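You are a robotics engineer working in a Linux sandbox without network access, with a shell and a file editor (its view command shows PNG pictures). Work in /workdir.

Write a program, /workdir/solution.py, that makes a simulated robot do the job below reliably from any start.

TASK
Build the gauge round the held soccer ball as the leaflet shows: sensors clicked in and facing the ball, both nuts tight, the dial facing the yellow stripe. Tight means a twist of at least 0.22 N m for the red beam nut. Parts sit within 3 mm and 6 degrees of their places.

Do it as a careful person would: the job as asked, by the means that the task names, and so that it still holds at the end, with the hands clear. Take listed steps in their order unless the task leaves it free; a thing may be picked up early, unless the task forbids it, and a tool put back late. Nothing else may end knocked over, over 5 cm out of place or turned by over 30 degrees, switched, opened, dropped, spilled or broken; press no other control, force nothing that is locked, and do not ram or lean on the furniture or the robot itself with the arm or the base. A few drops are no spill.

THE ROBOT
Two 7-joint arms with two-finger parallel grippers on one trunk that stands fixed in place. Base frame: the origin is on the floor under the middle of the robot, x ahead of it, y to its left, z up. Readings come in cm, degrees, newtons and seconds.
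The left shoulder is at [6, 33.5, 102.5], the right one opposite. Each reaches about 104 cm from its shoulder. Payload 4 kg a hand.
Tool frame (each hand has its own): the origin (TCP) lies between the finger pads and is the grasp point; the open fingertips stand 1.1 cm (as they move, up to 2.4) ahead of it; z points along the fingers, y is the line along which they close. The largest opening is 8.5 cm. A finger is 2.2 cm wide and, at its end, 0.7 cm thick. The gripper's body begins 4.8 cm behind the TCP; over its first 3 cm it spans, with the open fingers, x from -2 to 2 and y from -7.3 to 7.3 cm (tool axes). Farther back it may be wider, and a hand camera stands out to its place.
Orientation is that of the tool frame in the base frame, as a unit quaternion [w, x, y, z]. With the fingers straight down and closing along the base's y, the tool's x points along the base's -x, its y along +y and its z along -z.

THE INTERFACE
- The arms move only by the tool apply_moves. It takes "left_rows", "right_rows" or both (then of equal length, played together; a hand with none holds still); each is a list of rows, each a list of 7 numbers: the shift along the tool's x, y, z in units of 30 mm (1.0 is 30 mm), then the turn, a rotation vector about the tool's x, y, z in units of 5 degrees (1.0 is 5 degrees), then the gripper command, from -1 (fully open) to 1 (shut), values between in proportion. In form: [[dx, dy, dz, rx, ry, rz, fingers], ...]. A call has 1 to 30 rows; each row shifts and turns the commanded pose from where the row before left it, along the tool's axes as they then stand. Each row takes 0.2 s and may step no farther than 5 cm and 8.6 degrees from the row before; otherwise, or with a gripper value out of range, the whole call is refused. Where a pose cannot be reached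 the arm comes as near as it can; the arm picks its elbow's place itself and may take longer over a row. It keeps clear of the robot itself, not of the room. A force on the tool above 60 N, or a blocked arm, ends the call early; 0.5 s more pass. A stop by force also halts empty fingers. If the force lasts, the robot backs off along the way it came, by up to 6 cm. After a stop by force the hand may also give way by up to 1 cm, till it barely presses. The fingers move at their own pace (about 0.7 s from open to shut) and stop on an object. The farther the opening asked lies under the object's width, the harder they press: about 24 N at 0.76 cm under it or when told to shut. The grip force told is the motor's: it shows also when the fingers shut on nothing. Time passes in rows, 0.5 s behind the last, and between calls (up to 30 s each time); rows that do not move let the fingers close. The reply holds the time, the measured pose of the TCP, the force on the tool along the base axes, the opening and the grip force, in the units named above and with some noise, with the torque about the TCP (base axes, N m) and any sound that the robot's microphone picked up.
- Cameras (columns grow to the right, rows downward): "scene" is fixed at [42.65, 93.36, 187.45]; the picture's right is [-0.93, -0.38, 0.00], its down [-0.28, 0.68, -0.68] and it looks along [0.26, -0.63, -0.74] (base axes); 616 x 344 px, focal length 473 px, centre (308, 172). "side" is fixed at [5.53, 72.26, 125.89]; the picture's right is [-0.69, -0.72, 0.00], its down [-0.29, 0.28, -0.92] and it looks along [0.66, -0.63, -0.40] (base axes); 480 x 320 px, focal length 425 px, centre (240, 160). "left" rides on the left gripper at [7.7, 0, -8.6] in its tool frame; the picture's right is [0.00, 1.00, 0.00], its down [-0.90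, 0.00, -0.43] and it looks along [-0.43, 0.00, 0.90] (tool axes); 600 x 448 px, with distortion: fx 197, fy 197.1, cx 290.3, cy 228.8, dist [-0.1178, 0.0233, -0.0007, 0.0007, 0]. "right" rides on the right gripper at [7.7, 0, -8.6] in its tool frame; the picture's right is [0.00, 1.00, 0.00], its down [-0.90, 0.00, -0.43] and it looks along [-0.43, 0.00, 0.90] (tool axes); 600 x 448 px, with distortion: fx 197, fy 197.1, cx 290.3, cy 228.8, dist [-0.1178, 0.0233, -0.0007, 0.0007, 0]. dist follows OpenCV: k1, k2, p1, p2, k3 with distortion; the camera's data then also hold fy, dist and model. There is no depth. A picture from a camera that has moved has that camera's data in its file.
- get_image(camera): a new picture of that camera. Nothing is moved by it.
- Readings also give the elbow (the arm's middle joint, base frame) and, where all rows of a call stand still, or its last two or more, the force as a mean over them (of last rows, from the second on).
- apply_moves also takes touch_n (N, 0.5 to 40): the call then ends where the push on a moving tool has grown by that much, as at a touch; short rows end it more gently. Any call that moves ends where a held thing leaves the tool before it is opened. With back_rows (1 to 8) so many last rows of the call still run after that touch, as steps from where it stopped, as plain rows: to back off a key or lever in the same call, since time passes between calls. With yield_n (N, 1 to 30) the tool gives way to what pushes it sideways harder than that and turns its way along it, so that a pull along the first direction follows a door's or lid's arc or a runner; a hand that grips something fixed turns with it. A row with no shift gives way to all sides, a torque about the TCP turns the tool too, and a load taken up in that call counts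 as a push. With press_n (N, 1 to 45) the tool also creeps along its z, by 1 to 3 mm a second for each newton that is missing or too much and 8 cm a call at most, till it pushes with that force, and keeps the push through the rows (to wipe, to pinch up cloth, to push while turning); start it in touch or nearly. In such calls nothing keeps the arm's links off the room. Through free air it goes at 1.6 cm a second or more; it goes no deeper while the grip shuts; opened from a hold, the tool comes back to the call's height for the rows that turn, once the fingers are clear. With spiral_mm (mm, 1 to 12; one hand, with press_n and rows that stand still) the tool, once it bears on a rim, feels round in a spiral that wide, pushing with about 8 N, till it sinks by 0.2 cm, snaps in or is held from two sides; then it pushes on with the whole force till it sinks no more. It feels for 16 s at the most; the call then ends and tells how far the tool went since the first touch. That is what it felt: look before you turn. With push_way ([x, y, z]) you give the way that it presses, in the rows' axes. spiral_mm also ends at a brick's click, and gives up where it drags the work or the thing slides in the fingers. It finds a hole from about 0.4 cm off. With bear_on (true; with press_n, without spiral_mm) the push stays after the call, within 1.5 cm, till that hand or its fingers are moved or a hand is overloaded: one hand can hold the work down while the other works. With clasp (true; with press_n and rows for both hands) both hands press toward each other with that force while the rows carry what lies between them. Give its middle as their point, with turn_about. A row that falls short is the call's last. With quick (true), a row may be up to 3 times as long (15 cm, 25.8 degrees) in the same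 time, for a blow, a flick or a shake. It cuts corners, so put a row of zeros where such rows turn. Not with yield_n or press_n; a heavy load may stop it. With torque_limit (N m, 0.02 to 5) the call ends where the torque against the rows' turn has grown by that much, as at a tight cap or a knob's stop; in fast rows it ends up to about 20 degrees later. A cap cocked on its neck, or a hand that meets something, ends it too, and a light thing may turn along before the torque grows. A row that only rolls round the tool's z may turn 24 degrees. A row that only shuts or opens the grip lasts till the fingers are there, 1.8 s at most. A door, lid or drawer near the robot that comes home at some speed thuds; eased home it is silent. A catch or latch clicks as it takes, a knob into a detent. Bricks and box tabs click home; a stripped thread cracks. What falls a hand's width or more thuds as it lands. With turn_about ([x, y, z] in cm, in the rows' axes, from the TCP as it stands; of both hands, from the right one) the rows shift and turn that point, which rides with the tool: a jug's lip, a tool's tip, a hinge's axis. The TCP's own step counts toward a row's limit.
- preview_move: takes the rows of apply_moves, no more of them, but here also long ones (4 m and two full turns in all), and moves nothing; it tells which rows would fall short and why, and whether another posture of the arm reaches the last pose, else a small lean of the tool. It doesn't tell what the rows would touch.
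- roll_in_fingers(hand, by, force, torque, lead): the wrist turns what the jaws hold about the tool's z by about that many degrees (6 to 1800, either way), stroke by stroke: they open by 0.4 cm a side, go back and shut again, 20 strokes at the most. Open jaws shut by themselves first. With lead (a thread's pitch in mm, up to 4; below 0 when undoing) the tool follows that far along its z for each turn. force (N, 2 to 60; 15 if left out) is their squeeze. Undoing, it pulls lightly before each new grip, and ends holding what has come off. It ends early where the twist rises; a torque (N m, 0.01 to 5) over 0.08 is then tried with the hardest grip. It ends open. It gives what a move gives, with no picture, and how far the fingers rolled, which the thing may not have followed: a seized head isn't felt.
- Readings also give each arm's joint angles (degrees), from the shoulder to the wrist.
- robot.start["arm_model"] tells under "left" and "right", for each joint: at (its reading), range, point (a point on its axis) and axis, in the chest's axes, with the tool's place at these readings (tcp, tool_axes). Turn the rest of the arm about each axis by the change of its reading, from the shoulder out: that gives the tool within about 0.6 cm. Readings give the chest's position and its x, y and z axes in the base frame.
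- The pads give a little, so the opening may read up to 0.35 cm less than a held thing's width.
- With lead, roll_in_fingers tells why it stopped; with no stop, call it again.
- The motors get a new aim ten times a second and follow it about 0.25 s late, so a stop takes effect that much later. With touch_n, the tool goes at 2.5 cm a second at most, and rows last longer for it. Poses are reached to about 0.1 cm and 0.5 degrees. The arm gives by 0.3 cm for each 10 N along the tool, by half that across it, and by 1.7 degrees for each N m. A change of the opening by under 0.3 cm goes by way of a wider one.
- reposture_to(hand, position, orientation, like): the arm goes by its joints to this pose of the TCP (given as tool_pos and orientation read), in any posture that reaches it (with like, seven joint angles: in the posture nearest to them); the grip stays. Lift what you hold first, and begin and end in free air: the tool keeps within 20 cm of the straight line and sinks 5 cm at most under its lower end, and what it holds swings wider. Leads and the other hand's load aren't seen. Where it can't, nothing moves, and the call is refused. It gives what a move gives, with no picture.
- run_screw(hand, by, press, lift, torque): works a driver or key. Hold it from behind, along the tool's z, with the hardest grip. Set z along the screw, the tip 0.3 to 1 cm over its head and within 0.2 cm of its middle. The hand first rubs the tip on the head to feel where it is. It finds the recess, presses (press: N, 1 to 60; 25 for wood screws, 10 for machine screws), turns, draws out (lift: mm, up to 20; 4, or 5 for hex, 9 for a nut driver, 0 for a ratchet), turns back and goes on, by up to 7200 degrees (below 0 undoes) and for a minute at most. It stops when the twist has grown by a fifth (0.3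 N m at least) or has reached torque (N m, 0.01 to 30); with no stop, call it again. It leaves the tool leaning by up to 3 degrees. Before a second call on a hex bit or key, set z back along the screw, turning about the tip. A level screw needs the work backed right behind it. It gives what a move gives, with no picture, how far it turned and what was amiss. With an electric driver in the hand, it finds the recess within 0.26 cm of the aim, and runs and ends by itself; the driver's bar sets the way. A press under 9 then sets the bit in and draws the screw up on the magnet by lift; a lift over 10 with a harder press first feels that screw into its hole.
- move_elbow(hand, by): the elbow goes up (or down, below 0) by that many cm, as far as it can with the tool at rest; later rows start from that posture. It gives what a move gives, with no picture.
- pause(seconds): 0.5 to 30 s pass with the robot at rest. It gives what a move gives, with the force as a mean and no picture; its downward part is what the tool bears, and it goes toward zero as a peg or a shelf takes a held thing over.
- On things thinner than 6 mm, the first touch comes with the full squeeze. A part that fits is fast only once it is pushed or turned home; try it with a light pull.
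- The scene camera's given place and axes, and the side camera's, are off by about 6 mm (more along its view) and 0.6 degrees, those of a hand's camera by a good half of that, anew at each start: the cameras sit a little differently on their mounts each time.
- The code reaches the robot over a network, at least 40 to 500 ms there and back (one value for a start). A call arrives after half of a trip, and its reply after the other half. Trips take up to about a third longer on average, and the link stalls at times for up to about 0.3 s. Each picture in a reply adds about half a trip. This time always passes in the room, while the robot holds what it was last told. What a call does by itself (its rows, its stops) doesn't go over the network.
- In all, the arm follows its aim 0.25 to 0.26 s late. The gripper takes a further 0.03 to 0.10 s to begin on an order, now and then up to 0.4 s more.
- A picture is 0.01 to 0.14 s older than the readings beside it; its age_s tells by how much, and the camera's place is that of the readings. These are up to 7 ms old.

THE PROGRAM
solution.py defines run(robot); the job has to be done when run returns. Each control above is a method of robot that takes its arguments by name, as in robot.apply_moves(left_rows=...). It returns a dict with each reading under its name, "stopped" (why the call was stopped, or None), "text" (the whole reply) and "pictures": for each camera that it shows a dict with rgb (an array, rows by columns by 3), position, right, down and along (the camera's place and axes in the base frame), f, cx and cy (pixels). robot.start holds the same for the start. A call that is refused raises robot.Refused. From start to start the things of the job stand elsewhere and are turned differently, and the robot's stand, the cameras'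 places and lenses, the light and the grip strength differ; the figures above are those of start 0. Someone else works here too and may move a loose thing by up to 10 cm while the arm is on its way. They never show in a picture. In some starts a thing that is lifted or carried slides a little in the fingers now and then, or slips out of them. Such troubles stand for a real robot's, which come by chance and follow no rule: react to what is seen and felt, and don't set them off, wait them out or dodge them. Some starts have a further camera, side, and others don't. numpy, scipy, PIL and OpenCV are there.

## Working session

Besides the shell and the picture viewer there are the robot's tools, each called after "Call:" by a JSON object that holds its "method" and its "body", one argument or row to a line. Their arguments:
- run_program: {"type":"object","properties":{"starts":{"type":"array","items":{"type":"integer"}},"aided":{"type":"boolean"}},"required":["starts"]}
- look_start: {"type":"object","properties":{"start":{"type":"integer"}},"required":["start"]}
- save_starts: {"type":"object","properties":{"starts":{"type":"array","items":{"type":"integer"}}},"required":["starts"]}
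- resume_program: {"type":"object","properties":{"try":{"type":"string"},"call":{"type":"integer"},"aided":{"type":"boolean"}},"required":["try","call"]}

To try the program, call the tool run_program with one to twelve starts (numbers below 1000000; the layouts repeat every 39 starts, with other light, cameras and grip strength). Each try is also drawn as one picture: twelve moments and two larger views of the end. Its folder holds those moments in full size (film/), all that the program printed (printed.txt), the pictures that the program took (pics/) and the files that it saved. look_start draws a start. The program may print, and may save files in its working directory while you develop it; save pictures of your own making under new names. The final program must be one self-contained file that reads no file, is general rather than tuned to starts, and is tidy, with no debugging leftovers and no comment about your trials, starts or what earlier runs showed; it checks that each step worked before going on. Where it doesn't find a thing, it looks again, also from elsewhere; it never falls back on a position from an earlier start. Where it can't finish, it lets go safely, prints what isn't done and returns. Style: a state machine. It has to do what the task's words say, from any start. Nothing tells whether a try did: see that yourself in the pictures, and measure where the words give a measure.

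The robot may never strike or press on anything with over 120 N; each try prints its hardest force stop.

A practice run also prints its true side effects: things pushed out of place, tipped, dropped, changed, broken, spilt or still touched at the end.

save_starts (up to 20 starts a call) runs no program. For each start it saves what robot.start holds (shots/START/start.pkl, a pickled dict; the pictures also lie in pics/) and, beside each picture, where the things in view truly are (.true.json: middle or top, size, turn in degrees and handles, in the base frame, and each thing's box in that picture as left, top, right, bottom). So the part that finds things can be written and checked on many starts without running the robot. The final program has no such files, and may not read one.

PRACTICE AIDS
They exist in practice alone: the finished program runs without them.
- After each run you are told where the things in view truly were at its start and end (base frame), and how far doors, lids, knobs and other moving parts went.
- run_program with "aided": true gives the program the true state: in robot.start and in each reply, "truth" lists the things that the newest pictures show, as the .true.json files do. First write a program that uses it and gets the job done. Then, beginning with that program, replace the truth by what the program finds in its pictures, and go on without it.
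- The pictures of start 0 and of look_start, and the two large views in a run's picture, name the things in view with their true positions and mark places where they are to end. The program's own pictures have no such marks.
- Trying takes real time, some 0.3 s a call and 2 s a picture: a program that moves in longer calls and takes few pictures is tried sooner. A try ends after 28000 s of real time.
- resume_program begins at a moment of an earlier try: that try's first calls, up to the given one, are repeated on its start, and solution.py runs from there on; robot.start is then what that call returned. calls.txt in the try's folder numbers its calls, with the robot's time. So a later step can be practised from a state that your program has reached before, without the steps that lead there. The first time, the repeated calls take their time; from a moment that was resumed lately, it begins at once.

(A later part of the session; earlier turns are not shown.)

```bash
cd /workdir; ls -la --time-style=full-iso runs/026_start32/st_0-* runs/026_start32/log.txt runs/026_start31/log.txt runs/026_start32/film.png | cut -c30-; tail -2 runs/026_start32/log.txt | cut -c1-100; grep "==" runs/026_start32/log.txt | tail -1; cat fake.py; cat devlog.py
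```

```text
459 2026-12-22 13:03:13.330358065 +0000 runs/026_start31/log.txt
857 1970-01-01 00:00:00.000000000 +0000 runs/026_start32/film.png
477 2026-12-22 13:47:35.219544902 +0000 runs/026_start32/log.txt
579 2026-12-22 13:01:26.925827502 +0000 runs/026_start32/st_0-0.0-1-survey.pkl
  preview every row is in reach
  #704 t1517.2 r apply13  p[ 41.02 -48.94 107.91] F[0.3, 0.6, 0.4] T[0.0, 0.0, 0.04] w7.35/0.1 J[-58
== /finish n 702 cpu 124 mem 256
"""kinematic stand-in to catch crashes offline"""
import sys,pickle,os,time,numpy as np
os.makedirs('/tmp/f_start%s'%sys.argv[1],exist_ok=True); os.chdir('/tmp/f_start%s'%sys.argv[1])
sys.path.insert(0,'/tmp/fsol')
import solution as S
S.LOG.f=open('log.txt','w')
for f in __import__('glob').glob('*.pkl'): os.remove(f)
class Robot:
    class Refused(Exception): pass
    def __init__(s,n):
        s.start=pickle.load(open(f'/workdir/shots/{n}/start.pkl','rb')); s.r=dict(s.start); s.t=0
        s.C={h:S.Chain(s.start,h) for h in S.SIDES}; s.q={h:np.array(s.start[h+'_joint angles']) for h in S.SIDES}; s.w={h:8.54 for h in S.SIDES}
    def reply(s):
        o={'stopped':None,'text':'snap','time':round(s.t,1)}
        for h in S.SIDES:
            T=s.C[h].forward(s.q[h][None])[0][0]; x,y,z,w=S.Rotation.from_matrix(T[:3,:3]).as_quat()
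            o.update({h+'_tool_pos':T[:3,3],h+'_orientation':[w,x,y,z],h+'_joint angles':s.q[h],h+'_gripper_width':s.w[h],h+'_wrist_force':[0,0,0],h+'_mean force':[0,0,0],h+'_wrist_torque':[0,0,.5],h+'_grasp_force':0,h+'_elbow':s.C[h].forward(s.q[h][None])[1][0,3]})
        return o
    def reposture_to(s,hand,position,orientation,like):
        s.t+=1+np.abs(s.q[hand]-like).max()/20; s.q[hand]=np.array(like); return s.reply()
    def move_elbow(s,**k): return s.reply()
    def apply_moves(s,**k):
        if k.get('torque_limit')==.15:
            s.k=getattr(s,'k',0)+1
            if s.k%2==0: s.w[job.arm.hand]=3.3; return dict(s.reply(),stopped='torque')
        for h in S.SIDES:
            T=s.C[h].forward(s.q[h][None])[0][0]
            for r in k.get(h+'_rows',[]):
                assert np.linalg.norm(r[:3])*3<5 and np.linalg.norm(r[3:6])*5<8.6,r
                T=T@S.nudge(np.r_[np.array(r[:3])*3,np.array(r[3:6])*5]); q,ok=s.C[h].follow(s.q[h][None],T); s.q[h]=q[0]; s.t+=.2
                if (not ok[0] or s.C[h].play(q).min()<0) and getattr(s,'said',0)!=S.LOG.n: s.said=S.LOG.n; S.LOG('SHORT',q.round())
                s.w[h]=8.54*(1-r[6])/2 if r[6]<1 else job.move.width*(S.LOG.tag[-4:]!='snap')
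                if S.LOG.tag[-5:]=='screw': s.w[h]=max(s.w[h],3.3)
                if 'touch_n' in k and S.LOG.tag[-3:] in ('put','ink') and (T@job.arm.held-job.move.leave.part)[2,3]<0.05+.7*(job.part.kind is S.NUT and job.final): return dict(s.reply(),stopped='touch')
        s.t+=.9; return s.reply()
    def preview_move(s,**k):
        for h in S.SIDES:
            T=s.C[h].forward(s.q[h][None])[0][0]; P=[T]
            for r in k.get(h+'_rows',[]): P.append(P[-1]@S.nudge(np.r_[np.array(r[:3])*3,np.array(r[3:6])*5]))
            if len(P)>1: return {'text':'every row is in reach' if np.isfinite(s.C[h].trace(s.q[h][None],S.along(P))[1][0]) else 'no'}
    def get_image(s,camera):
        p=dict(s.start['pictures'][camera]); T=s.C[camera].forward(s.q[camera][None])[0][0]@job.arms[camera].lens.given
        p.update(position=T[:3,3],right=T[:3,0],down=T[:3,1],along=T[:3,2]); return {'pictures':{camera:p}}
class M:
    def __init__(s,p): s.pose=p; s.sure=s.likely=True; s.refuted=False; s.support=s.score=s.merit=1; s.count=s.samples=99
S.Search.__init__=lambda *a,**k:None; S.Search.near=S.Search.fit=lambda s,p,f:M(p); S.Search.facing=lambda *a:1
S.find_stripe=lambda v:S.shift(71.83,-9.81,75.2); S.calibrate=lambda v,b:b; S.wood_tint=lambda v:np.zeros(3)
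def find(s,part,views):
    if part is s.parts[0]: S.DEV.fill(job)
S.Bench.find=find
S.LOG.picture=lambda *a:None; S.DEV.match=lambda *a:None
if len(sys.argv)>2: exec(sys.argv[2])
r=Robot(int(sys.argv[1])); job=S.DEV.make(r)
try: job.run()
except S.Done: pass
S.LOG('robot time',r.t,'cpu',time.process_time())
import pickle,time,os,re
import numpy as np
from scipy.spatial.transform import Rotation
np.set_printoptions(precision=2,suppress=True,linewidth=250)
class Log:
    def __init__(s): s.f=None; s.n=0; s.pics=0; s.t=0; s.tag=''; s.truth=None
    def __call__(s,*a):
        if s.f is None: s.f=open('log.txt' if '/runs/' in os.getcwd() else '/dev/stdout','a')
        print(*[('%.2f'%x if isinstance(x,float) else x) for x in a],file=s.f,flush=True)
    def call(s,arm,control,k,o):
        s.n+=1; h=arm.hand; s.t=o['time']
        g={a:(np.round(b,2).tolist()) for a,b in k.items() if not a.endswith('rows') and a not in('hand','position','orientation','like','push_way','turn_about')}
        n=len(k.get(h+'_rows',[])); extra=[l for l in o['text'].split('\n') if not re.match(r'(time|left|right|chest|stopped|truth)',l)]
        s(f"  #{s.n} t{o['time']} {h[0]} {control[:5]}{n or ''} {g or ''} p{np.array(o[h+'_tool_pos'])} F{o.get(h+'_mean force',o[h+'_wrist_force'])} T{o[h+'_wrist_torque']} w{o[h+'_gripper_width']}/{o[h+'_grasp_force']} J{np.round(o[h+'_joint angles']).astype(int).tolist()}",(o['stopped'] or '').replace('the commanded pose','cp')[:170],'|'.join(extra)[:300])
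    def picture(s,arm,p,o={}):
        s.truth=o.get('truth')
        s.n+=1; s.pics+=1
        q={k:v for k,v in p.items() if k!='rgb'}
        import cv2
        cv2.imwrite(f'p{s.n:04d}.png',np.asarray(p['rgb'])[...,::-1])
        pickle.dump(dict(pic=q,hand=arm.hand,opening=arm.opening,given=arm.lens.given,mount=arm.lens.mount,wood=arm.lens.wood,held=arm.held,tag=s.tag,truth=s.truth),open(f'p{s.n:04d}.pkl','wb'))
        s(f"  #{s.n} picture {arm.hand}")
LOG=Log()
def desc(T):
    z=T[:3,2]; return 'p%s yaw%.0f pitch%.0f %s'%(T[:3,3].round(1),np.degrees(np.arctan2(z[1],z[0])),np.degrees(np.arccos(np.clip(-z[2],-1,1))),'camup' if T[2,0]>0 else 'camdown')
def six(T): return '%s%s'%(T[:3,3].round(2),np.degrees(Rotation.from_matrix(T[:3,:3]).as_rotvec()).round(1))
```

```bash
cd /workdir && wc -l src/*.py && cat build.py && python3 build.py final && wc solution.py && grep -n -i "dev\b\|devlog\|truth\|start [0-9]\|trial" solution.py | head -40
```

```text
   233 src/a_geometry.py
   162 src/b_parts.py
   246 src/c_vision.py
   332 src/d_motion.py
   368 src/e_grips.py
   362 src/f_finding.py
   115 src/f_model.py
   266 src/g_arm.py
   645 src/h_job.py
  2729 total
import sys,glob,re,os
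src=''.join(open(f).read() for f in sorted(glob.glob('/workdir/src/[a-y]_*.py')))
if sys.argv[1]=='final':
    src=''.join(l for l in src.splitlines(True) if not l.rstrip().endswith('# dev'))
else:
    extra=[open(a).read() if a.endswith('.py') else a for a in sys.argv[2:]]
    src=src+open('/workdir/devhead.py').read()+'\n'+'\n'.join(extra)+'''
def run(robot):
    job=DEV.make(robot)
    try: job.run()
    except Done: pass
    except Exception:
        import traceback; LOG(traceback.format_exc()); raise
'''
open('/workdir/solution.py','w').write(src)
  2697  16375 137995 solution.py
925:        """Corners improved by trial, from coarse to fine, and their costs; the best come first."""
1581:        """Improves the best few unlike poses by trial, from coarse to fine."""
```

Call:
{"method": "run_program", "body": {
  "starts": [100,101,102,103,104,105,106,107,108,109]
}}

```text
start 100: the program ran to its end; ended at 1380 s after 635 calls; force stops 0; side effects: none; picture: runs/027_start100/film.png
truly, at the start (base frame, cm): profile post middle [74.6, 17.3, 75.5], turned -87.0 degrees; square spacer middle [78.2, -39.4, 77.0], turned -103.0 degrees; sensor carrier middle [64.8, -39.3, 75.3], turned -86.0 degrees; profile post middle [69.3, 27.0, 75.5], turned -81.0 degrees; square spacer middle [86.0, -36.7, 77.0], turned -80.0 degrees; sensor carrier middle [65.9, -55.2, 75.3], turned -107.0 degrees; gauge beam middle [72.0, 36.7, 74.8], turned 3.0 degrees; gauge bush middle [61.2, 2.9, 75.2], turned -93.0 degrees; dial gauge middle [56.5, -49.2, 80.4], turned -87.0 degrees; distance sensor middle [55.9, -37.1, 79.3], turned -87.0 degrees; red beam nut middle [57.1, 10.4, 74.9], turned -70.0 degrees; distance sensor middle [56.2, -42.6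, 79.3], turned -87.0 degrees; red beam nut middle [57.4, -29.7, 74.9], turned -87.0 degrees; soccer ball middle [71.8, -9.8, 90.1], turned 150.0 degrees; gauge block middle [56.2, -43.1, 76.1], turned -87.0 degrees
truly, at the end (base frame, cm): profile post middle [71.8, -27.3, 90.5], turned -90.0 degrees; square spacer middle [71.8, -27.4, 83.2], turned -90.0 degrees; sensor carrier middle [71.8, -25.5, 87.5], turned 90.0 degrees; profile post middle [71.8, 7.7, 90.5], turned -91.0 degrees; square spacer middle [71.8, 7.7, 83.2], turned -90.0 degrees; sensor carrier middle [71.8, 5.9, 87.5], turned -91.0 degrees; gauge beam middle [71.8, -9.7, 103.8], turned -90.0 degrees; gauge bush middle [71.8, -9.8, 104.4], turned -100.0 degrees; dial gauge middle [71.8, -9.7, 107.0], turned -90.0 degrees; distance sensor middle [71.8, -22.9, 89.8], turned 90.0 degrees; red beam nut middle [71.8, 7.7, 105.5], turned -14.0 degrees; distance sensor middle [71.7, 3.3, 89.8], turned -92.0 degrees; red beam nut middle [71.8, -27.3, 105.5], turned -140.0 degrees; gauge block middle [56.2, -43.1, 76.1], turned -87.0 degrees
right sensor: stopped in row 15 (right hand): the held thing left the tool; the commanded pose is now the measured one
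left nut: stopped in row 30 (left hand): the held thing left the tool; the commanded pose is now the measured one
The gauge is built.

start 101: the program ran to its end; ended at 1270 s after 552 calls; force stops 0; side effects: none; picture: runs/027_start101/film.png
truly, at the start (base frame, cm): profile post middle [68.0, 16.9, 75.5], turned -82.0 degrees; square spacer middle [81.0, -39.4, 77.0], turned -109.0 degrees; sensor carrier middle [67.6, -37.4, 75.3], turned -89.0 degrees; profile post middle [75.7, 29.3, 75.5], turned -90.0 degrees; square spacer middle [76.9, -48.4, 77.0], turned -111.0 degrees; sensor carrier middle [69.9, -54.3, 75.3], turned -83.0 degrees; gauge beam middle [74.5, 35.6, 74.8], turned -5.0 degrees; gauge bush middle [58.4, -1.0, 75.2], turned -95.0 degrees; dial gauge middle [57.3, -49.4, 80.4], turned -96.0 degrees; distance sensor middle [58.5, -37.3, 79.3], turned -96.0 degrees; red beam nut middle [58.3, 9.2, 74.9], turned -90.0 degrees; distance sensor middle [57.9, -42.8, 79.3], turned -96.0 degrees; red beam nut middle [59.7, -29.1, 74.9], turned -92.0 degrees; soccer ball middle [71.8, -9.8, 90.1], turned 150.0 degrees; gauge block middle [57.9, -43.3, 76.1], turned -96.0 degrees
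truly, at the end (base frame, cm): profile post middle [71.8, -27.3, 90.5], turned -91.0 degrees; square spacer middle [71.8, 7.7, 83.2], turned -90.0 degrees; sensor carrier middle [71.8, 5.9, 87.5], turned -91.0 degrees; profile post middle [71.8, 7.7, 90.5], turned -91.0 degrees; square spacer middle [71.8, -27.3, 83.2], turned -90.0 degrees; sensor carrier middle [71.8, -25.5, 87.5], turned 89.0 degrees; gauge beam middle [71.7, -9.8, 103.8], turned -90.0 degrees; gauge bush middle [71.7, -9.8, 104.4], turned -89.0 degrees; dial gauge middle [71.7, -9.8, 107.0], turned -90.0 degrees; distance sensor middle [71.7, 3.3, 89.8], turned -92.0 degrees; red beam nut middle [71.8, 7.7, 105.5], turned -134.0 degrees; distance sensor middle [71.8, -23.0, 89.8], turned 91.0 degrees; red beam nut middle [71.8, -27.3, 105.5], turned -154.0 degrees; gauge block middle [57.9, -43.3, 76.1], turned -96.0 degrees
The gauge is built.

start 102: the program ran to its end; ended at 1313 s after 573 calls; force stops 0; side effects: none; picture: runs/027_start102/film.png
truly, at the start (base frame, cm): profile post middle [70.4, 17.8, 75.5], turned -83.0 degrees; square spacer middle [85.5, -36.5, 77.0], turned -77.0 degrees; sensor carrier middle [68.3, -38.5, 75.3], turned -93.0 degrees; profile post middle [74.8, 25.5, 75.5], turned -88.0 degrees; square spacer middle [83.1, -44.1, 77.0], turned -118.0 degrees; sensor carrier middle [72.4, -54.7, 75.3], turned -102.0 degrees; gauge beam middle [75.7, 31.9, 74.8], turned -4.0 degrees; gauge bush middle [58.3, 1.8, 75.2], turned -117.0 degrees; dial gauge middle [57.7, -51.9, 80.4], turned -96.0 degrees; distance sensor middle [59.0, -39.9, 79.3], turned -96.0 degrees; red beam nut middle [61.4, 9.8, 74.9], turned -104.0 degrees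; distance sensor middle [58.4, -45.4, 79.3], turned -96.0 degrees; red beam nut middle [59.1, -32.2, 74.9], turned -95.0 degrees; soccer ball middle [71.8, -9.8, 90.1], turned 150.0 degrees
truly, at the end (base frame, cm): profile post middle [71.8, -27.3, 90.5], turned -90.0 degrees; square spacer middle [71.8, 7.7, 83.2], turned -90.0 degrees; sensor carrier middle [71.8, -25.5, 87.5], turned 90.0 degrees; profile post middle [71.8, 7.7, 90.5], turned -91.0 degrees; square spacer middle [71.8, -27.3, 83.2], turned -90.0 degrees; sensor carrier middle [71.8, 5.9, 87.5], turned -91.0 degrees; gauge beam middle [71.8, -9.8, 103.8], turned -90.0 degrees; gauge bush middle [71.8, -9.8, 104.4], turned -120.0 degrees; dial gauge middle [71.8, -9.8, 107.0], turned -91.0 degrees; distance sensor middle [71.8, -22.9, 89.8], turned 91.0 degrees; red beam nut middle [71.8, 7.7, 105.5], turned -42.0 degrees; distance sensor middle [71.8, 3.3, 89.8], turned -90.0 degrees; red beam nut middle [71.8, -27.3, 105.5], turned -142.0 degrees; gauge block middle [58.3, -45.9, 76.1], turned -96.0 degrees
The gauge is built.

start 103: the program ran to its end; ended at 2134 s after 902 calls; force stops 0; side effects: frame dial on the floor; picture: runs/027_start103/film.png
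truly, at the start (base frame, cm): profile post middle [70.0, 16.1, 75.5], turned -91.0 degrees; square spacer middle [78.9, -36.7, 77.0], turned -65.0 degrees; sensor carrier middle [65.4, -39.0, 75.3], turned -104.0 degrees; profile post middle [71.7, 24.1, 75.5], turned -93.0 degrees; square spacer middle [82.4, -48.0, 77.0], turned -95.0 degrees; sensor carrier middle [67.5, -53.6, 75.3], turned -91.0 degrees; gauge beam middle [74.3, 33.6, 74.8], turned -6.0 degrees; gauge bush middle [61.8, 3.2, 75.2], turned -81.0 degrees; dial gauge middle [56.4, -53.6, 80.4], turned -91.0 degrees; distance sensor middle [56.7, -41.5, 79.3], turned -91.0 degrees; red beam nut middle [58.7, 10.7, 74.9], turned -83.0 degrees; distance sensor middle [56.6, -47.0, 79.3], turned -91.0 degrees; red beam nut middle [57.8, -33.0, 74.9], turned -96.0 degrees; soccer ball middle [71.8, -9.8, 90.1], turned 150.0 degrees; gauge block middle [56.5, -47.5, 76.1], turned -91.0 degrees
truly, at the end (base frame, cm): profile post middle [71.8, -27.3, 90.5], turned -90.0 degrees; square spacer middle [71.8, -27.4, 83.2], turned -90.0 degrees; sensor carrier middle [71.8, 5.9, 87.5], turned -91.0 degrees; profile post middle [71.8, 7.7, 90.5], turned -91.0 degrees; square spacer middle [71.8, 7.7, 83.2], turned -90.0 degrees; sensor carrier middle [71.8, -25.5, 87.5], turned 90.0 degrees; gauge beam middle [71.8, -9.8, 103.8], turned -90.0 degrees; gauge bush middle [71.8, -9.7, 104.4], turned -74.0 degrees; dial gauge middle [30.8, -42.3, 1.0], turned -49.0 degrees; distance sensor middle [71.8, -22.9, 89.8], turned 88.0 degrees; red beam nut middle [71.8, 7.7, 105.5], turned -99.0 degrees; distance sensor middle [71.7, 3.3, 89.8], turned -92.0 degrees; red beam nut middle [71.8, -27.3, 105.5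], turned -130.0 degrees; gauge block middle [56.5, -47.5, 76.1], turned -91.0 degrees
right carrier: stopped in row 11 (right hand): the held thing left the tool; the commanded pose is now the measured one
beam: stopped in row 16 (left hand): the held thing left the tool; the commanded pose is now the measured one
dial: stopped in row 10 (right hand): the held thing left the tool; the commanded pose is now the measured one
dial: something has been moved
dial: something has been moved
dial: there is no way to take it to its place
dial: there is no way to take it to its place
dial: there is no way to take it to its place
dial: there is no way to take it to its place
dial: there is no way to take it to its place
dial: something has been moved
Not done: dial

start 104: the program ran to its end; ended at 1402 s after 566 calls; force stops 0; side effects: none; picture: runs/027_start104/film.png
truly, at the start (base frame, cm): profile post middle [68.9, 16.9, 75.5], turned -90.0 degrees; square spacer middle [85.2, -36.3, 77.0], turned -57.0 degrees; sensor carrier middle [67.6, -40.7, 75.3], turned -84.0 degrees; profile post middle [74.8, 29.1, 75.5], turned -88.0 degrees; square spacer middle [75.4, -42.4, 77.0], turned -87.0 degrees; sensor carrier middle [71.5, -55.6, 75.3], turned -94.0 degrees; gauge beam middle [73.2, 36.3, 74.8], turned 2.0 degrees; gauge bush middle [55.5, -9.3, 75.2], turned -80.0 degrees; dial gauge middle [58.2, -52.1, 80.4], turned -93.0 degrees; distance sensor middle [58.9, -40.0, 79.3], turned -93.0 degrees; red beam nut middle [55.1, 10.1, 74.9], turned -115.0 degrees; distance sensor middle [58.6, -45.5, 79.3], turned -93.0 degrees; red beam nut middle [58.7, -30.5, 74.9], turned -92.0 degrees; soccer ball middle [71.8, -9.8, 90.1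], turned 150.0 degrees; gauge block middle [58.6, -46.0, 76.1], turned -93.0 degrees
truly, at the end (base frame, cm): profile post middle [71.8, -27.3, 90.5], turned -91.0 degrees; square spacer middle [71.8, 7.7, 83.2], turned -90.0 degrees; sensor carrier middle [71.8, -25.5, 87.5], turned 89.0 degrees; profile post middle [71.8, 7.7, 90.5], turned -91.0 degrees; square spacer middle [71.8, -27.3, 83.2], turned -90.0 degrees; sensor carrier middle [71.7, 5.9, 87.5], turned -91.0 degrees; gauge beam middle [71.8, -9.8, 103.8], turned -90.0 degrees; gauge bush middle [71.8, -9.7, 104.4], turned -89.0 degrees; dial gauge middle [71.7, -9.7, 107.0], turned -91.0 degrees; distance sensor middle [71.8, -22.9, 89.8], turned 90.0 degrees; red beam nut middle [71.8, 7.6, 105.5], turned -137.0 degrees; distance sensor middle [71.7, 3.3, 89.8], turned -92.0 degrees; red beam nut middle [71.8, -27.3, 105.5], turned -135.0 degrees; gauge block middle [58.5, -45.9, 76.1], turned -93.0 degrees
The gauge is built.

start 105: the program ran to its end; ended at 1671 s after 608 calls; force stops 0; side effects: none; picture: runs/027_start105/film.png
truly, at the start (base frame, cm): profile post middle [72.6, 16.3, 75.5], turned -82.0 degrees; square spacer middle [85.5, -33.9, 77.0], turned -87.0 degrees; sensor carrier middle [66.7, -39.2, 75.3], turned -74.0 degrees; profile post middle [72.1, 27.3, 75.5], turned -90.0 degrees; square spacer middle [79.3, -41.8, 77.0], turned -120.0 degrees; sensor carrier middle [69.7, -55.1, 75.3], turned -58.0 degrees; gauge beam middle [74.9, 33.4, 74.8], turned 4.0 degrees; gauge bush middle [57.6, 2.7, 75.2], turned -92.0 degrees; dial gauge middle [56.2, -50.4, 80.4], turned -100.0 degrees; distance sensor middle [58.3, -38.5,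 79.3], turned -100.0 degrees; red beam nut middle [58.3, 9.2, 74.9], turned -90.0 degrees; distance sensor middle [57.4, -43.9, 79.3], turned -100.0 degrees; red beam nut middle [59.6, -29.2, 74.9], turned -78.0 degrees; soccer ball middle [71.8, -9.8, 90.1], turned 150.0 degrees; gauge block middle [57.3, -44.4, 76.1], turned -100.0 degrees
truly, at the end (base frame, cm): profile post middle [71.8, -27.3, 90.5], turned -91.0 degrees; square spacer middle [71.8, 7.7, 83.2], turned -90.0 degrees; sensor carrier middle [71.8, 5.9, 87.5], turned -91.0 degrees; profile post middle [71.8, 7.7, 90.5], turned -91.0 degrees; square spacer middle [71.8, -27.3, 83.2], turned -90.0 degrees; sensor carrier middle [71.8, -25.5, 87.5], turned 89.0 degrees; gauge beam middle [71.7, -9.7, 103.8], turned -90.0 degrees; gauge bush middle [71.8, -9.7, 104.4], turned -84.0 degrees; dial gauge middle [71.8, -9.7, 107.0], turned -89.0 degrees; distance sensor middle [71.8, -22.9, 89.8], turned 89.0 degrees; red beam nut middle [71.8, 7.7, 105.5], turned -121.0 degrees; distance sensor middle [71.7, 3.3, 89.8], turned -92.0 degrees; red beam nut middle [71.8, -27.3, 105.5], turned -102.0 degrees; gauge block middle [57.2, -44.4, 76.1], turned -100.0 degrees
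left carrier: it is not between the fingers
The gauge is built.

start 106: the program ran to its end; ended at 736 s after 370 calls; force stops 0; side effects: none; picture: runs/027_start106/film.png
truly, at the start (base frame, cm): profile post middle [76.5, 16.6, 75.5], turned -90.0 degrees; square spacer middle [83.8, -36.1, 77.0], turned -102.0 degrees; sensor carrier middle [66.8, -38.8, 75.3], turned -75.0 degrees; profile post middle [74.2, 22.8, 75.5], turned -93.0 degrees; square spacer middle [83.0, -48.8, 77.0], turned -64.0 degrees; sensor carrier middle [72.6, -54.1, 75.3], turned -102.0 degrees; gauge beam middle [75.9, 32.6, 74.8], turned -7.0 degrees; gauge bush middle [57.3, -1.6, 75.2], turned -115.0 degrees; dial gauge middle [57.7, -51.5, 80.4], turned -94.0 degrees; distance sensor middle [58.4, -39.5, 79.3], turned -94.0 degrees; red beam nut middle [58.7, 10.5, 74.9], turned -98.0 degrees; distance sensor middle [58.1, -45.0, 79.3], turned -94.0 degrees; red beam nut middle [56.9, -29.9, 74.9], turned -82.0 degrees; soccer ball middle [71.8, -9.8, 90.1], turned 150.0 degrees
truly, at the end (base frame, cm): profile post middle [71.8, 7.7, 90.5], turned -90.0 degrees; square spacer middle [97.4, 13.8, 76.0], turned -176.0 degrees; sensor carrier middle [66.8, -38.8, 75.3], turned -75.0 degrees; profile post middle [71.8, -27.3, 90.5], turned -90.0 degrees; square spacer middle [71.8, -27.3, 83.2], turned -90.0 degrees; sensor carrier middle [72.6, -54.1, 75.3], turned -102.0 degrees; gauge beam middle [75.9, 32.6, 74.8], turned -7.0 degrees; gauge bush middle [57.3, -1.6, 75.2], turned -115.0 degrees; dial gauge middle [57.7, -51.5, 80.4], turned -94.0 degrees; distance sensor middle [58.4, -39.5, 79.3], turned -94.0 degrees; red beam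 nut middle [58.7, 10.5, 74.9], turned -98.0 degrees; distance sensor middle [58.1, -45.0, 79.3], turned -94.0 degrees; red beam nut middle [56.9, -29.9, 74.9], turned -82.0 degrees; gauge block middle [58.1, -45.4, 76.1], turned -94.0 degrees
left post: stopped in row 28 (left hand): the held thing left the tool; the commanded pose is now the measured one
left spacer: stopped in row 22 (left hand): the held thing left the tool; the commanded pose is now the measured one
left spacer: the part is not to be seen
left spacer: the part is not to be seen
left spacer: the part is not to be seen
Not done: left spacer, right carrier, left carrier, right sensor, left sensor, beam, right nut, left nut, bush, dial

start 107: the program ran to its end; ended at 1383 s after 603 calls; force stops 0; side effects: none; picture: runs/027_start107/film.png
truly, at the start (base frame, cm): profile post middle [77.7, 18.1, 75.5], turned -87.0 degrees; square spacer middle [84.9, -36.8, 77.0], turned -127.0 degrees; sensor carrier middle [65.9, -38.9, 75.3], turned -95.0 degrees; profile post middle [70.5, 23.7, 75.5], turned -91.0 degrees; square spacer middle [77.7, -46.9, 77.0], turned -88.0 degrees; sensor carrier middle [65.8, -55.4, 75.3], turned -89.0 degrees; gauge beam middle [76.4, 31.2, 74.8], turned 5.0 degrees; gauge bush middle [59.5, -10.9, 75.2], turned -106.0 degrees; dial gauge middle [58.3, -55.5, 80.4], turned -90.0 degrees; distance sensor middle [58.2, -43.4, 79.3], turned -90.0 degrees; red beam nut middle [58.5, 10.0, 74.9], turned -102.0 degrees; distance sensor middle [58.3, -48.9, 79.3], turned -90.0 degrees; red beam nut middle [54.7, -31.2, 74.9], turned -78.0 degrees; soccer ball middle [71.8, -9.8, 90.1], turned 150.0 degrees; gauge block middle [58.3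, -49.4, 76.1], turned -90.0 degrees
truly, at the end (base frame, cm): profile post middle [71.8, 7.6, 90.5], turned -90.0 degrees; square spacer middle [71.8, 7.7, 83.2], turned 180.0 degrees; sensor carrier middle [71.8, -25.5, 87.5], turned 90.0 degrees; profile post middle [71.8, -27.3, 90.5], turned -90.0 degrees; square spacer middle [71.8, -27.3, 83.2], turned -90.0 degrees; sensor carrier middle [71.8, 5.8, 87.5], turned -90.0 degrees; gauge beam middle [71.8, -9.8, 103.8], turned -90.0 degrees; gauge bush middle [71.8, -9.8, 104.4], turned -117.0 degrees; dial gauge middle [71.8, -9.8, 107.0], turned -90.0 degrees; distance sensor middle [71.8, -22.9, 89.8], turned 91.0 degrees; red beam nut middle [71.8, 7.6, 105.5], turned -44.0 degrees; distance sensor middle [71.8, 3.3, 89.8], turned -91.0 degrees; red beam nut middle [71.8, -27.3, 105.5], turned -104.0 degrees; gauge block middle [58.3, -49.5, 76.1], turned -90.0 degrees
right spacer: it is not between the fingers
The gauge is built.

start 108: the program ran to its end; ended at 1156 s after 512 calls; force stops 0; side effects: none; picture: runs/027_start108/film.png
truly, at the start (base frame, cm): profile post middle [71.9, 17.0, 75.5], turned -79.0 degrees; square spacer middle [79.6, -38.1, 77.0], turned -68.0 degrees; sensor carrier middle [66.6, -39.1, 75.3], turned -90.0 degrees; profile post middle [73.1, 24.9, 75.5], turned -90.0 degrees; square spacer middle [80.0, -47.1, 77.0], turned -113.0 degrees; sensor carrier middle [70.7, -55.3, 75.3], turned -90.0 degrees; gauge beam middle [73.2, 32.8, 74.8], turned -10.0 degrees; gauge bush middle [59.7, -5.9, 75.2], turned -64.0 degrees; dial gauge middle [58.6, -53.4, 80.4], turned -94.0 degrees; distance sensor middle [59.3, -41.3, 79.3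], turned -94.0 degrees; red beam nut middle [58.3, 9.2, 74.9], turned -90.0 degrees; distance sensor middle [59.0, -46.8, 79.3], turned -94.0 degrees; red beam nut middle [57.8, -29.2, 74.9], turned -90.0 degrees; soccer ball middle [71.8, -9.8, 90.1], turned 150.0 degrees
truly, at the end (base frame, cm): profile post middle [71.8, -27.3, 90.5], turned -90.0 degrees; square spacer middle [71.8, -27.3, 83.2], turned -90.0 degrees; sensor carrier middle [71.8, 5.9, 87.5], turned -91.0 degrees; profile post middle [71.8, 7.7, 90.5], turned -91.0 degrees; square spacer middle [71.8, 7.7, 83.2], turned -90.0 degrees; sensor carrier middle [71.8, -25.5, 87.5], turned 90.0 degrees; gauge beam middle [71.8, -9.8, 103.8], turned -90.0 degrees; gauge bush middle [71.8, -9.8, 104.4], turned -62.0 degrees; dial gauge middle [71.7, -9.8, 107.0], turned -90.0 degrees; distance sensor middle [71.8, -22.9, 89.8], turned 90.0 degrees; red beam nut middle [71.8, 7.7, 105.5], turned -113.0 degrees; distance sensor middle [71.8, 3.3, 89.8], turned -92.0 degrees; red beam nut middle [71.8, -27.3, 105.5], turned -120.0 degrees; gauge block middle [58.9, -47.3, 76.1], turned -94.0 degrees
The gauge is built.

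start 109: the program ran to its end; ended at 1526 s after 620 calls; force stops 0; side effects: none; picture: runs/027_start109/film.png
truly, at the start (base frame, cm): profile post middle [71.8, 15.7, 75.5], turned -85.0 degrees; square spacer middle [82.2, -37.2, 77.0], turned -128.0 degrees; sensor carrier middle [67.0, -40.4, 75.3], turned -95.0 degrees; profile post middle [75.9, 23.4, 75.5], turned -91.0 degrees; square spacer middle [77.7, -44.0, 77.0], turned -84.0 degrees; sensor carrier middle [72.7, -54.2, 75.3], turned -101.0 degrees; gauge beam middle [74.5, 36.3, 74.8], turned 9.0 degrees; gauge bush middle [55.7, -8.5, 75.2], turned -93.0 degrees; dial gauge middle [59.5, -49.3, 80.4], turned -84.0 degrees; distance sensor middle [58.3, -37.3, 79.3], turned -84.0 degrees; red beam nut middle [58.5, 9.5, 74.9], turned -84.0 degrees; distance sensor middle [58.8, -42.7, 79.3], turned -84.0 degrees; red beam nut middle [58.3, -28.8, 74.9], turned -90.0 degrees; soccer ball middle [71.8, -9.8, 90.1], turned 150.0 degrees; gauge block middle [58.9, -43.2, 76.1], turned -84.0 degrees
truly, at the end (base frame, cm): profile post middle [71.8, 7.7, 90.5], turned -91.0 degrees; square spacer middle [71.8, 7.7, 83.2], turned 180.0 degrees; sensor carrier middle [71.8, 5.9, 87.5], turned -91.0 degrees; profile post middle [71.8, -27.3, 90.5], turned -90.0 degrees; square spacer middle [71.8, -27.3, 83.2], turned -90.0 degrees; sensor carrier middle [71.8, -25.5, 87.5], turned 90.0 degrees; gauge beam middle [71.8, -9.8, 103.8], turned -90.0 degrees; gauge bush middle [71.7, -9.7, 104.4], turned -49.0 degrees; dial gauge middle [71.7, -9.7, 107.0], turned 89.0 degrees; distance sensor middle [71.8, -22.9, 89.8], turned 91.0 degrees; red beam nut middle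 [71.8, 7.7, 105.5], turned -104.0 degrees; distance sensor middle [71.7, 3.3, 89.8], turned -92.0 degrees; red beam nut middle [71.8, -27.3, 105.5], turned -136.0 degrees; gauge block middle [58.8, -43.2, 76.1], turned -85.0 degrees
right carrier: it is not between the fingers
The gauge is built.
```

View /workdir/runs/027_start109/film.png

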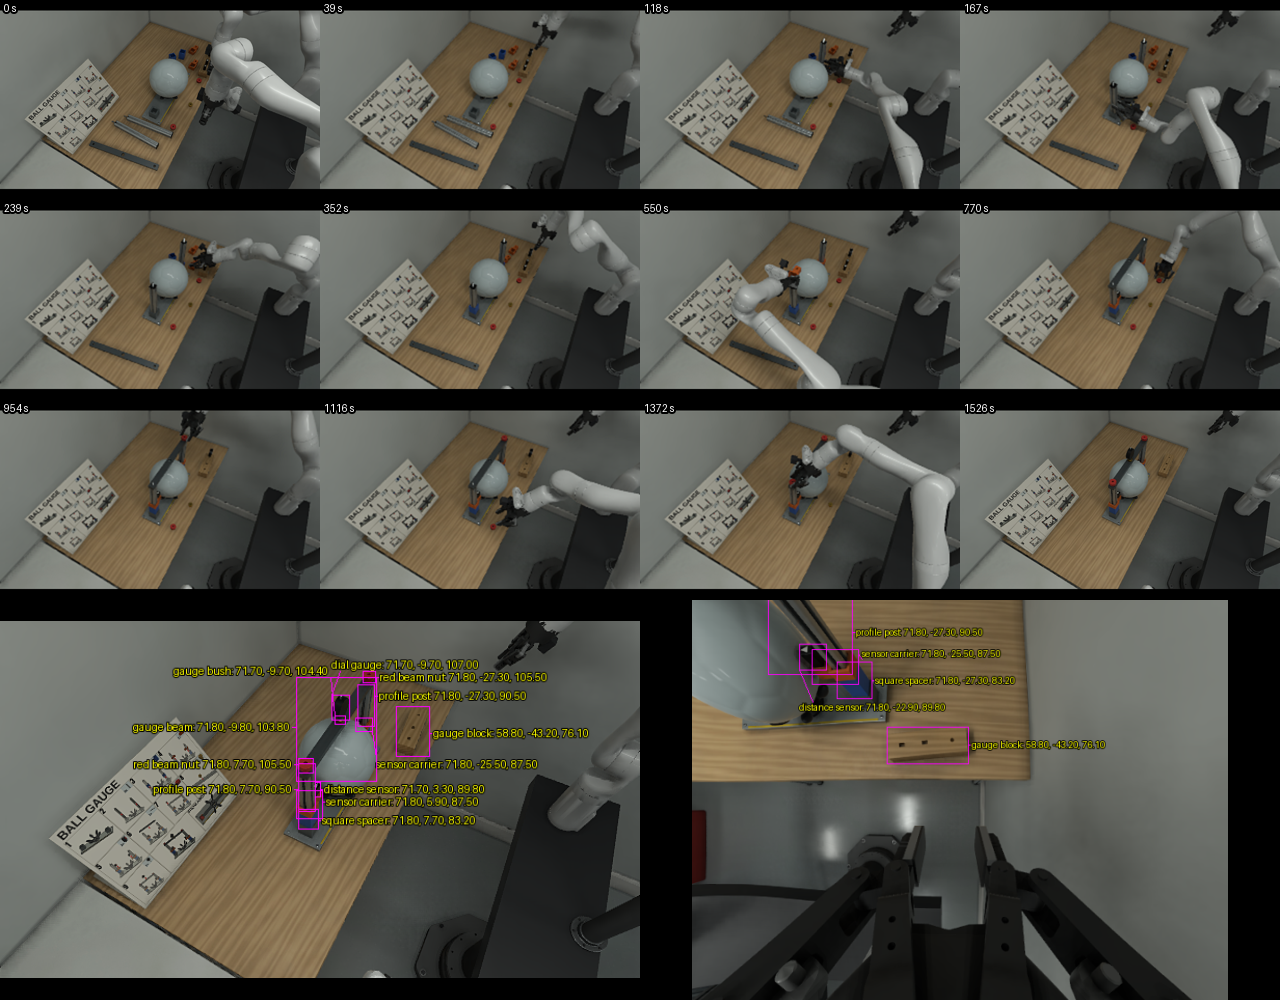

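```bash
cd /workdir && cp solution.py sol_027.py && ls runs/027_start109 && ls runs/027_start109/pics | wc -l && tail -60 runs/027_start109/calls.txt | cut -c1-220
```

```text
calls.txt
film
film.png
pics
printed.txt
solution.py
158
561 1409.8 s apply_moves
562 1411.2 s apply_moves
563 1412.6 s apply_moves
564 1414.7 s apply_moves
565 1415.7 s apply_moves
566 1417.5 s apply_moves
567 1417.8 s get_image
568 1422.7 s preview_move
569 1426.3 s apply_moves
570 1427.5 s apply_moves
571 1428.2 s preview_move
572 1433.6 s apply_moves
573 1433.9 s get_image
574 1438.2 s apply_moves
575 1438.5 s get_image
576 1439.7 s apply_moves
577 1441.1 s apply_moves
578 1447.3 s apply_moves
579 1448.4 s apply_moves
580 1448.7 s get_image
581 1450.0 s apply_moves
582 1451.0 s apply_moves
583 1452.0 s apply_moves
584 1454.9 s apply_moves
585 1456.0 s apply_moves
586 1457.8 s apply_moves
587 1461.3 s apply_moves
588 1462.5 s apply_moves
589 1464.1 s apply_moves
590 1464.3 s get_image
591 1469.0 s apply_moves
592 1469.5 s preview_move
593 1470.9 s apply_moves
594 1473.3 s reposture_to
595 1475.7 s reposture_to
596 1479.4 s reposture_to
597 1479.7 s preview_move
598 1481.6 s apply_moves
599 1481.9 s get_image
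600 1486.4 s apply_moves
601 1486.7 s get_image
602 1487.8 s apply_moves
603 1489.0 s apply_moves
604 1495.7 s apply_moves
605 1502.1 s apply_moves
606 1502.4 s get_image
607 1503.7 s apply_moves
608 1504.7 s apply_moves
609 1505.7 s apply_moves
610 1511.3 s apply_moves
611 1512.4 s apply_moves
612 1514.2 s apply_moves
613 1514.5 s get_image
614 1515.1 s preview_move
615 1517.0 s apply_moves
616 1519.8 s reposture_to
617 1522.7 s reposture_to
618 1523.0 s preview_move
619 1524.4 s apply_moves
620 1525.8 s move_elbow
```

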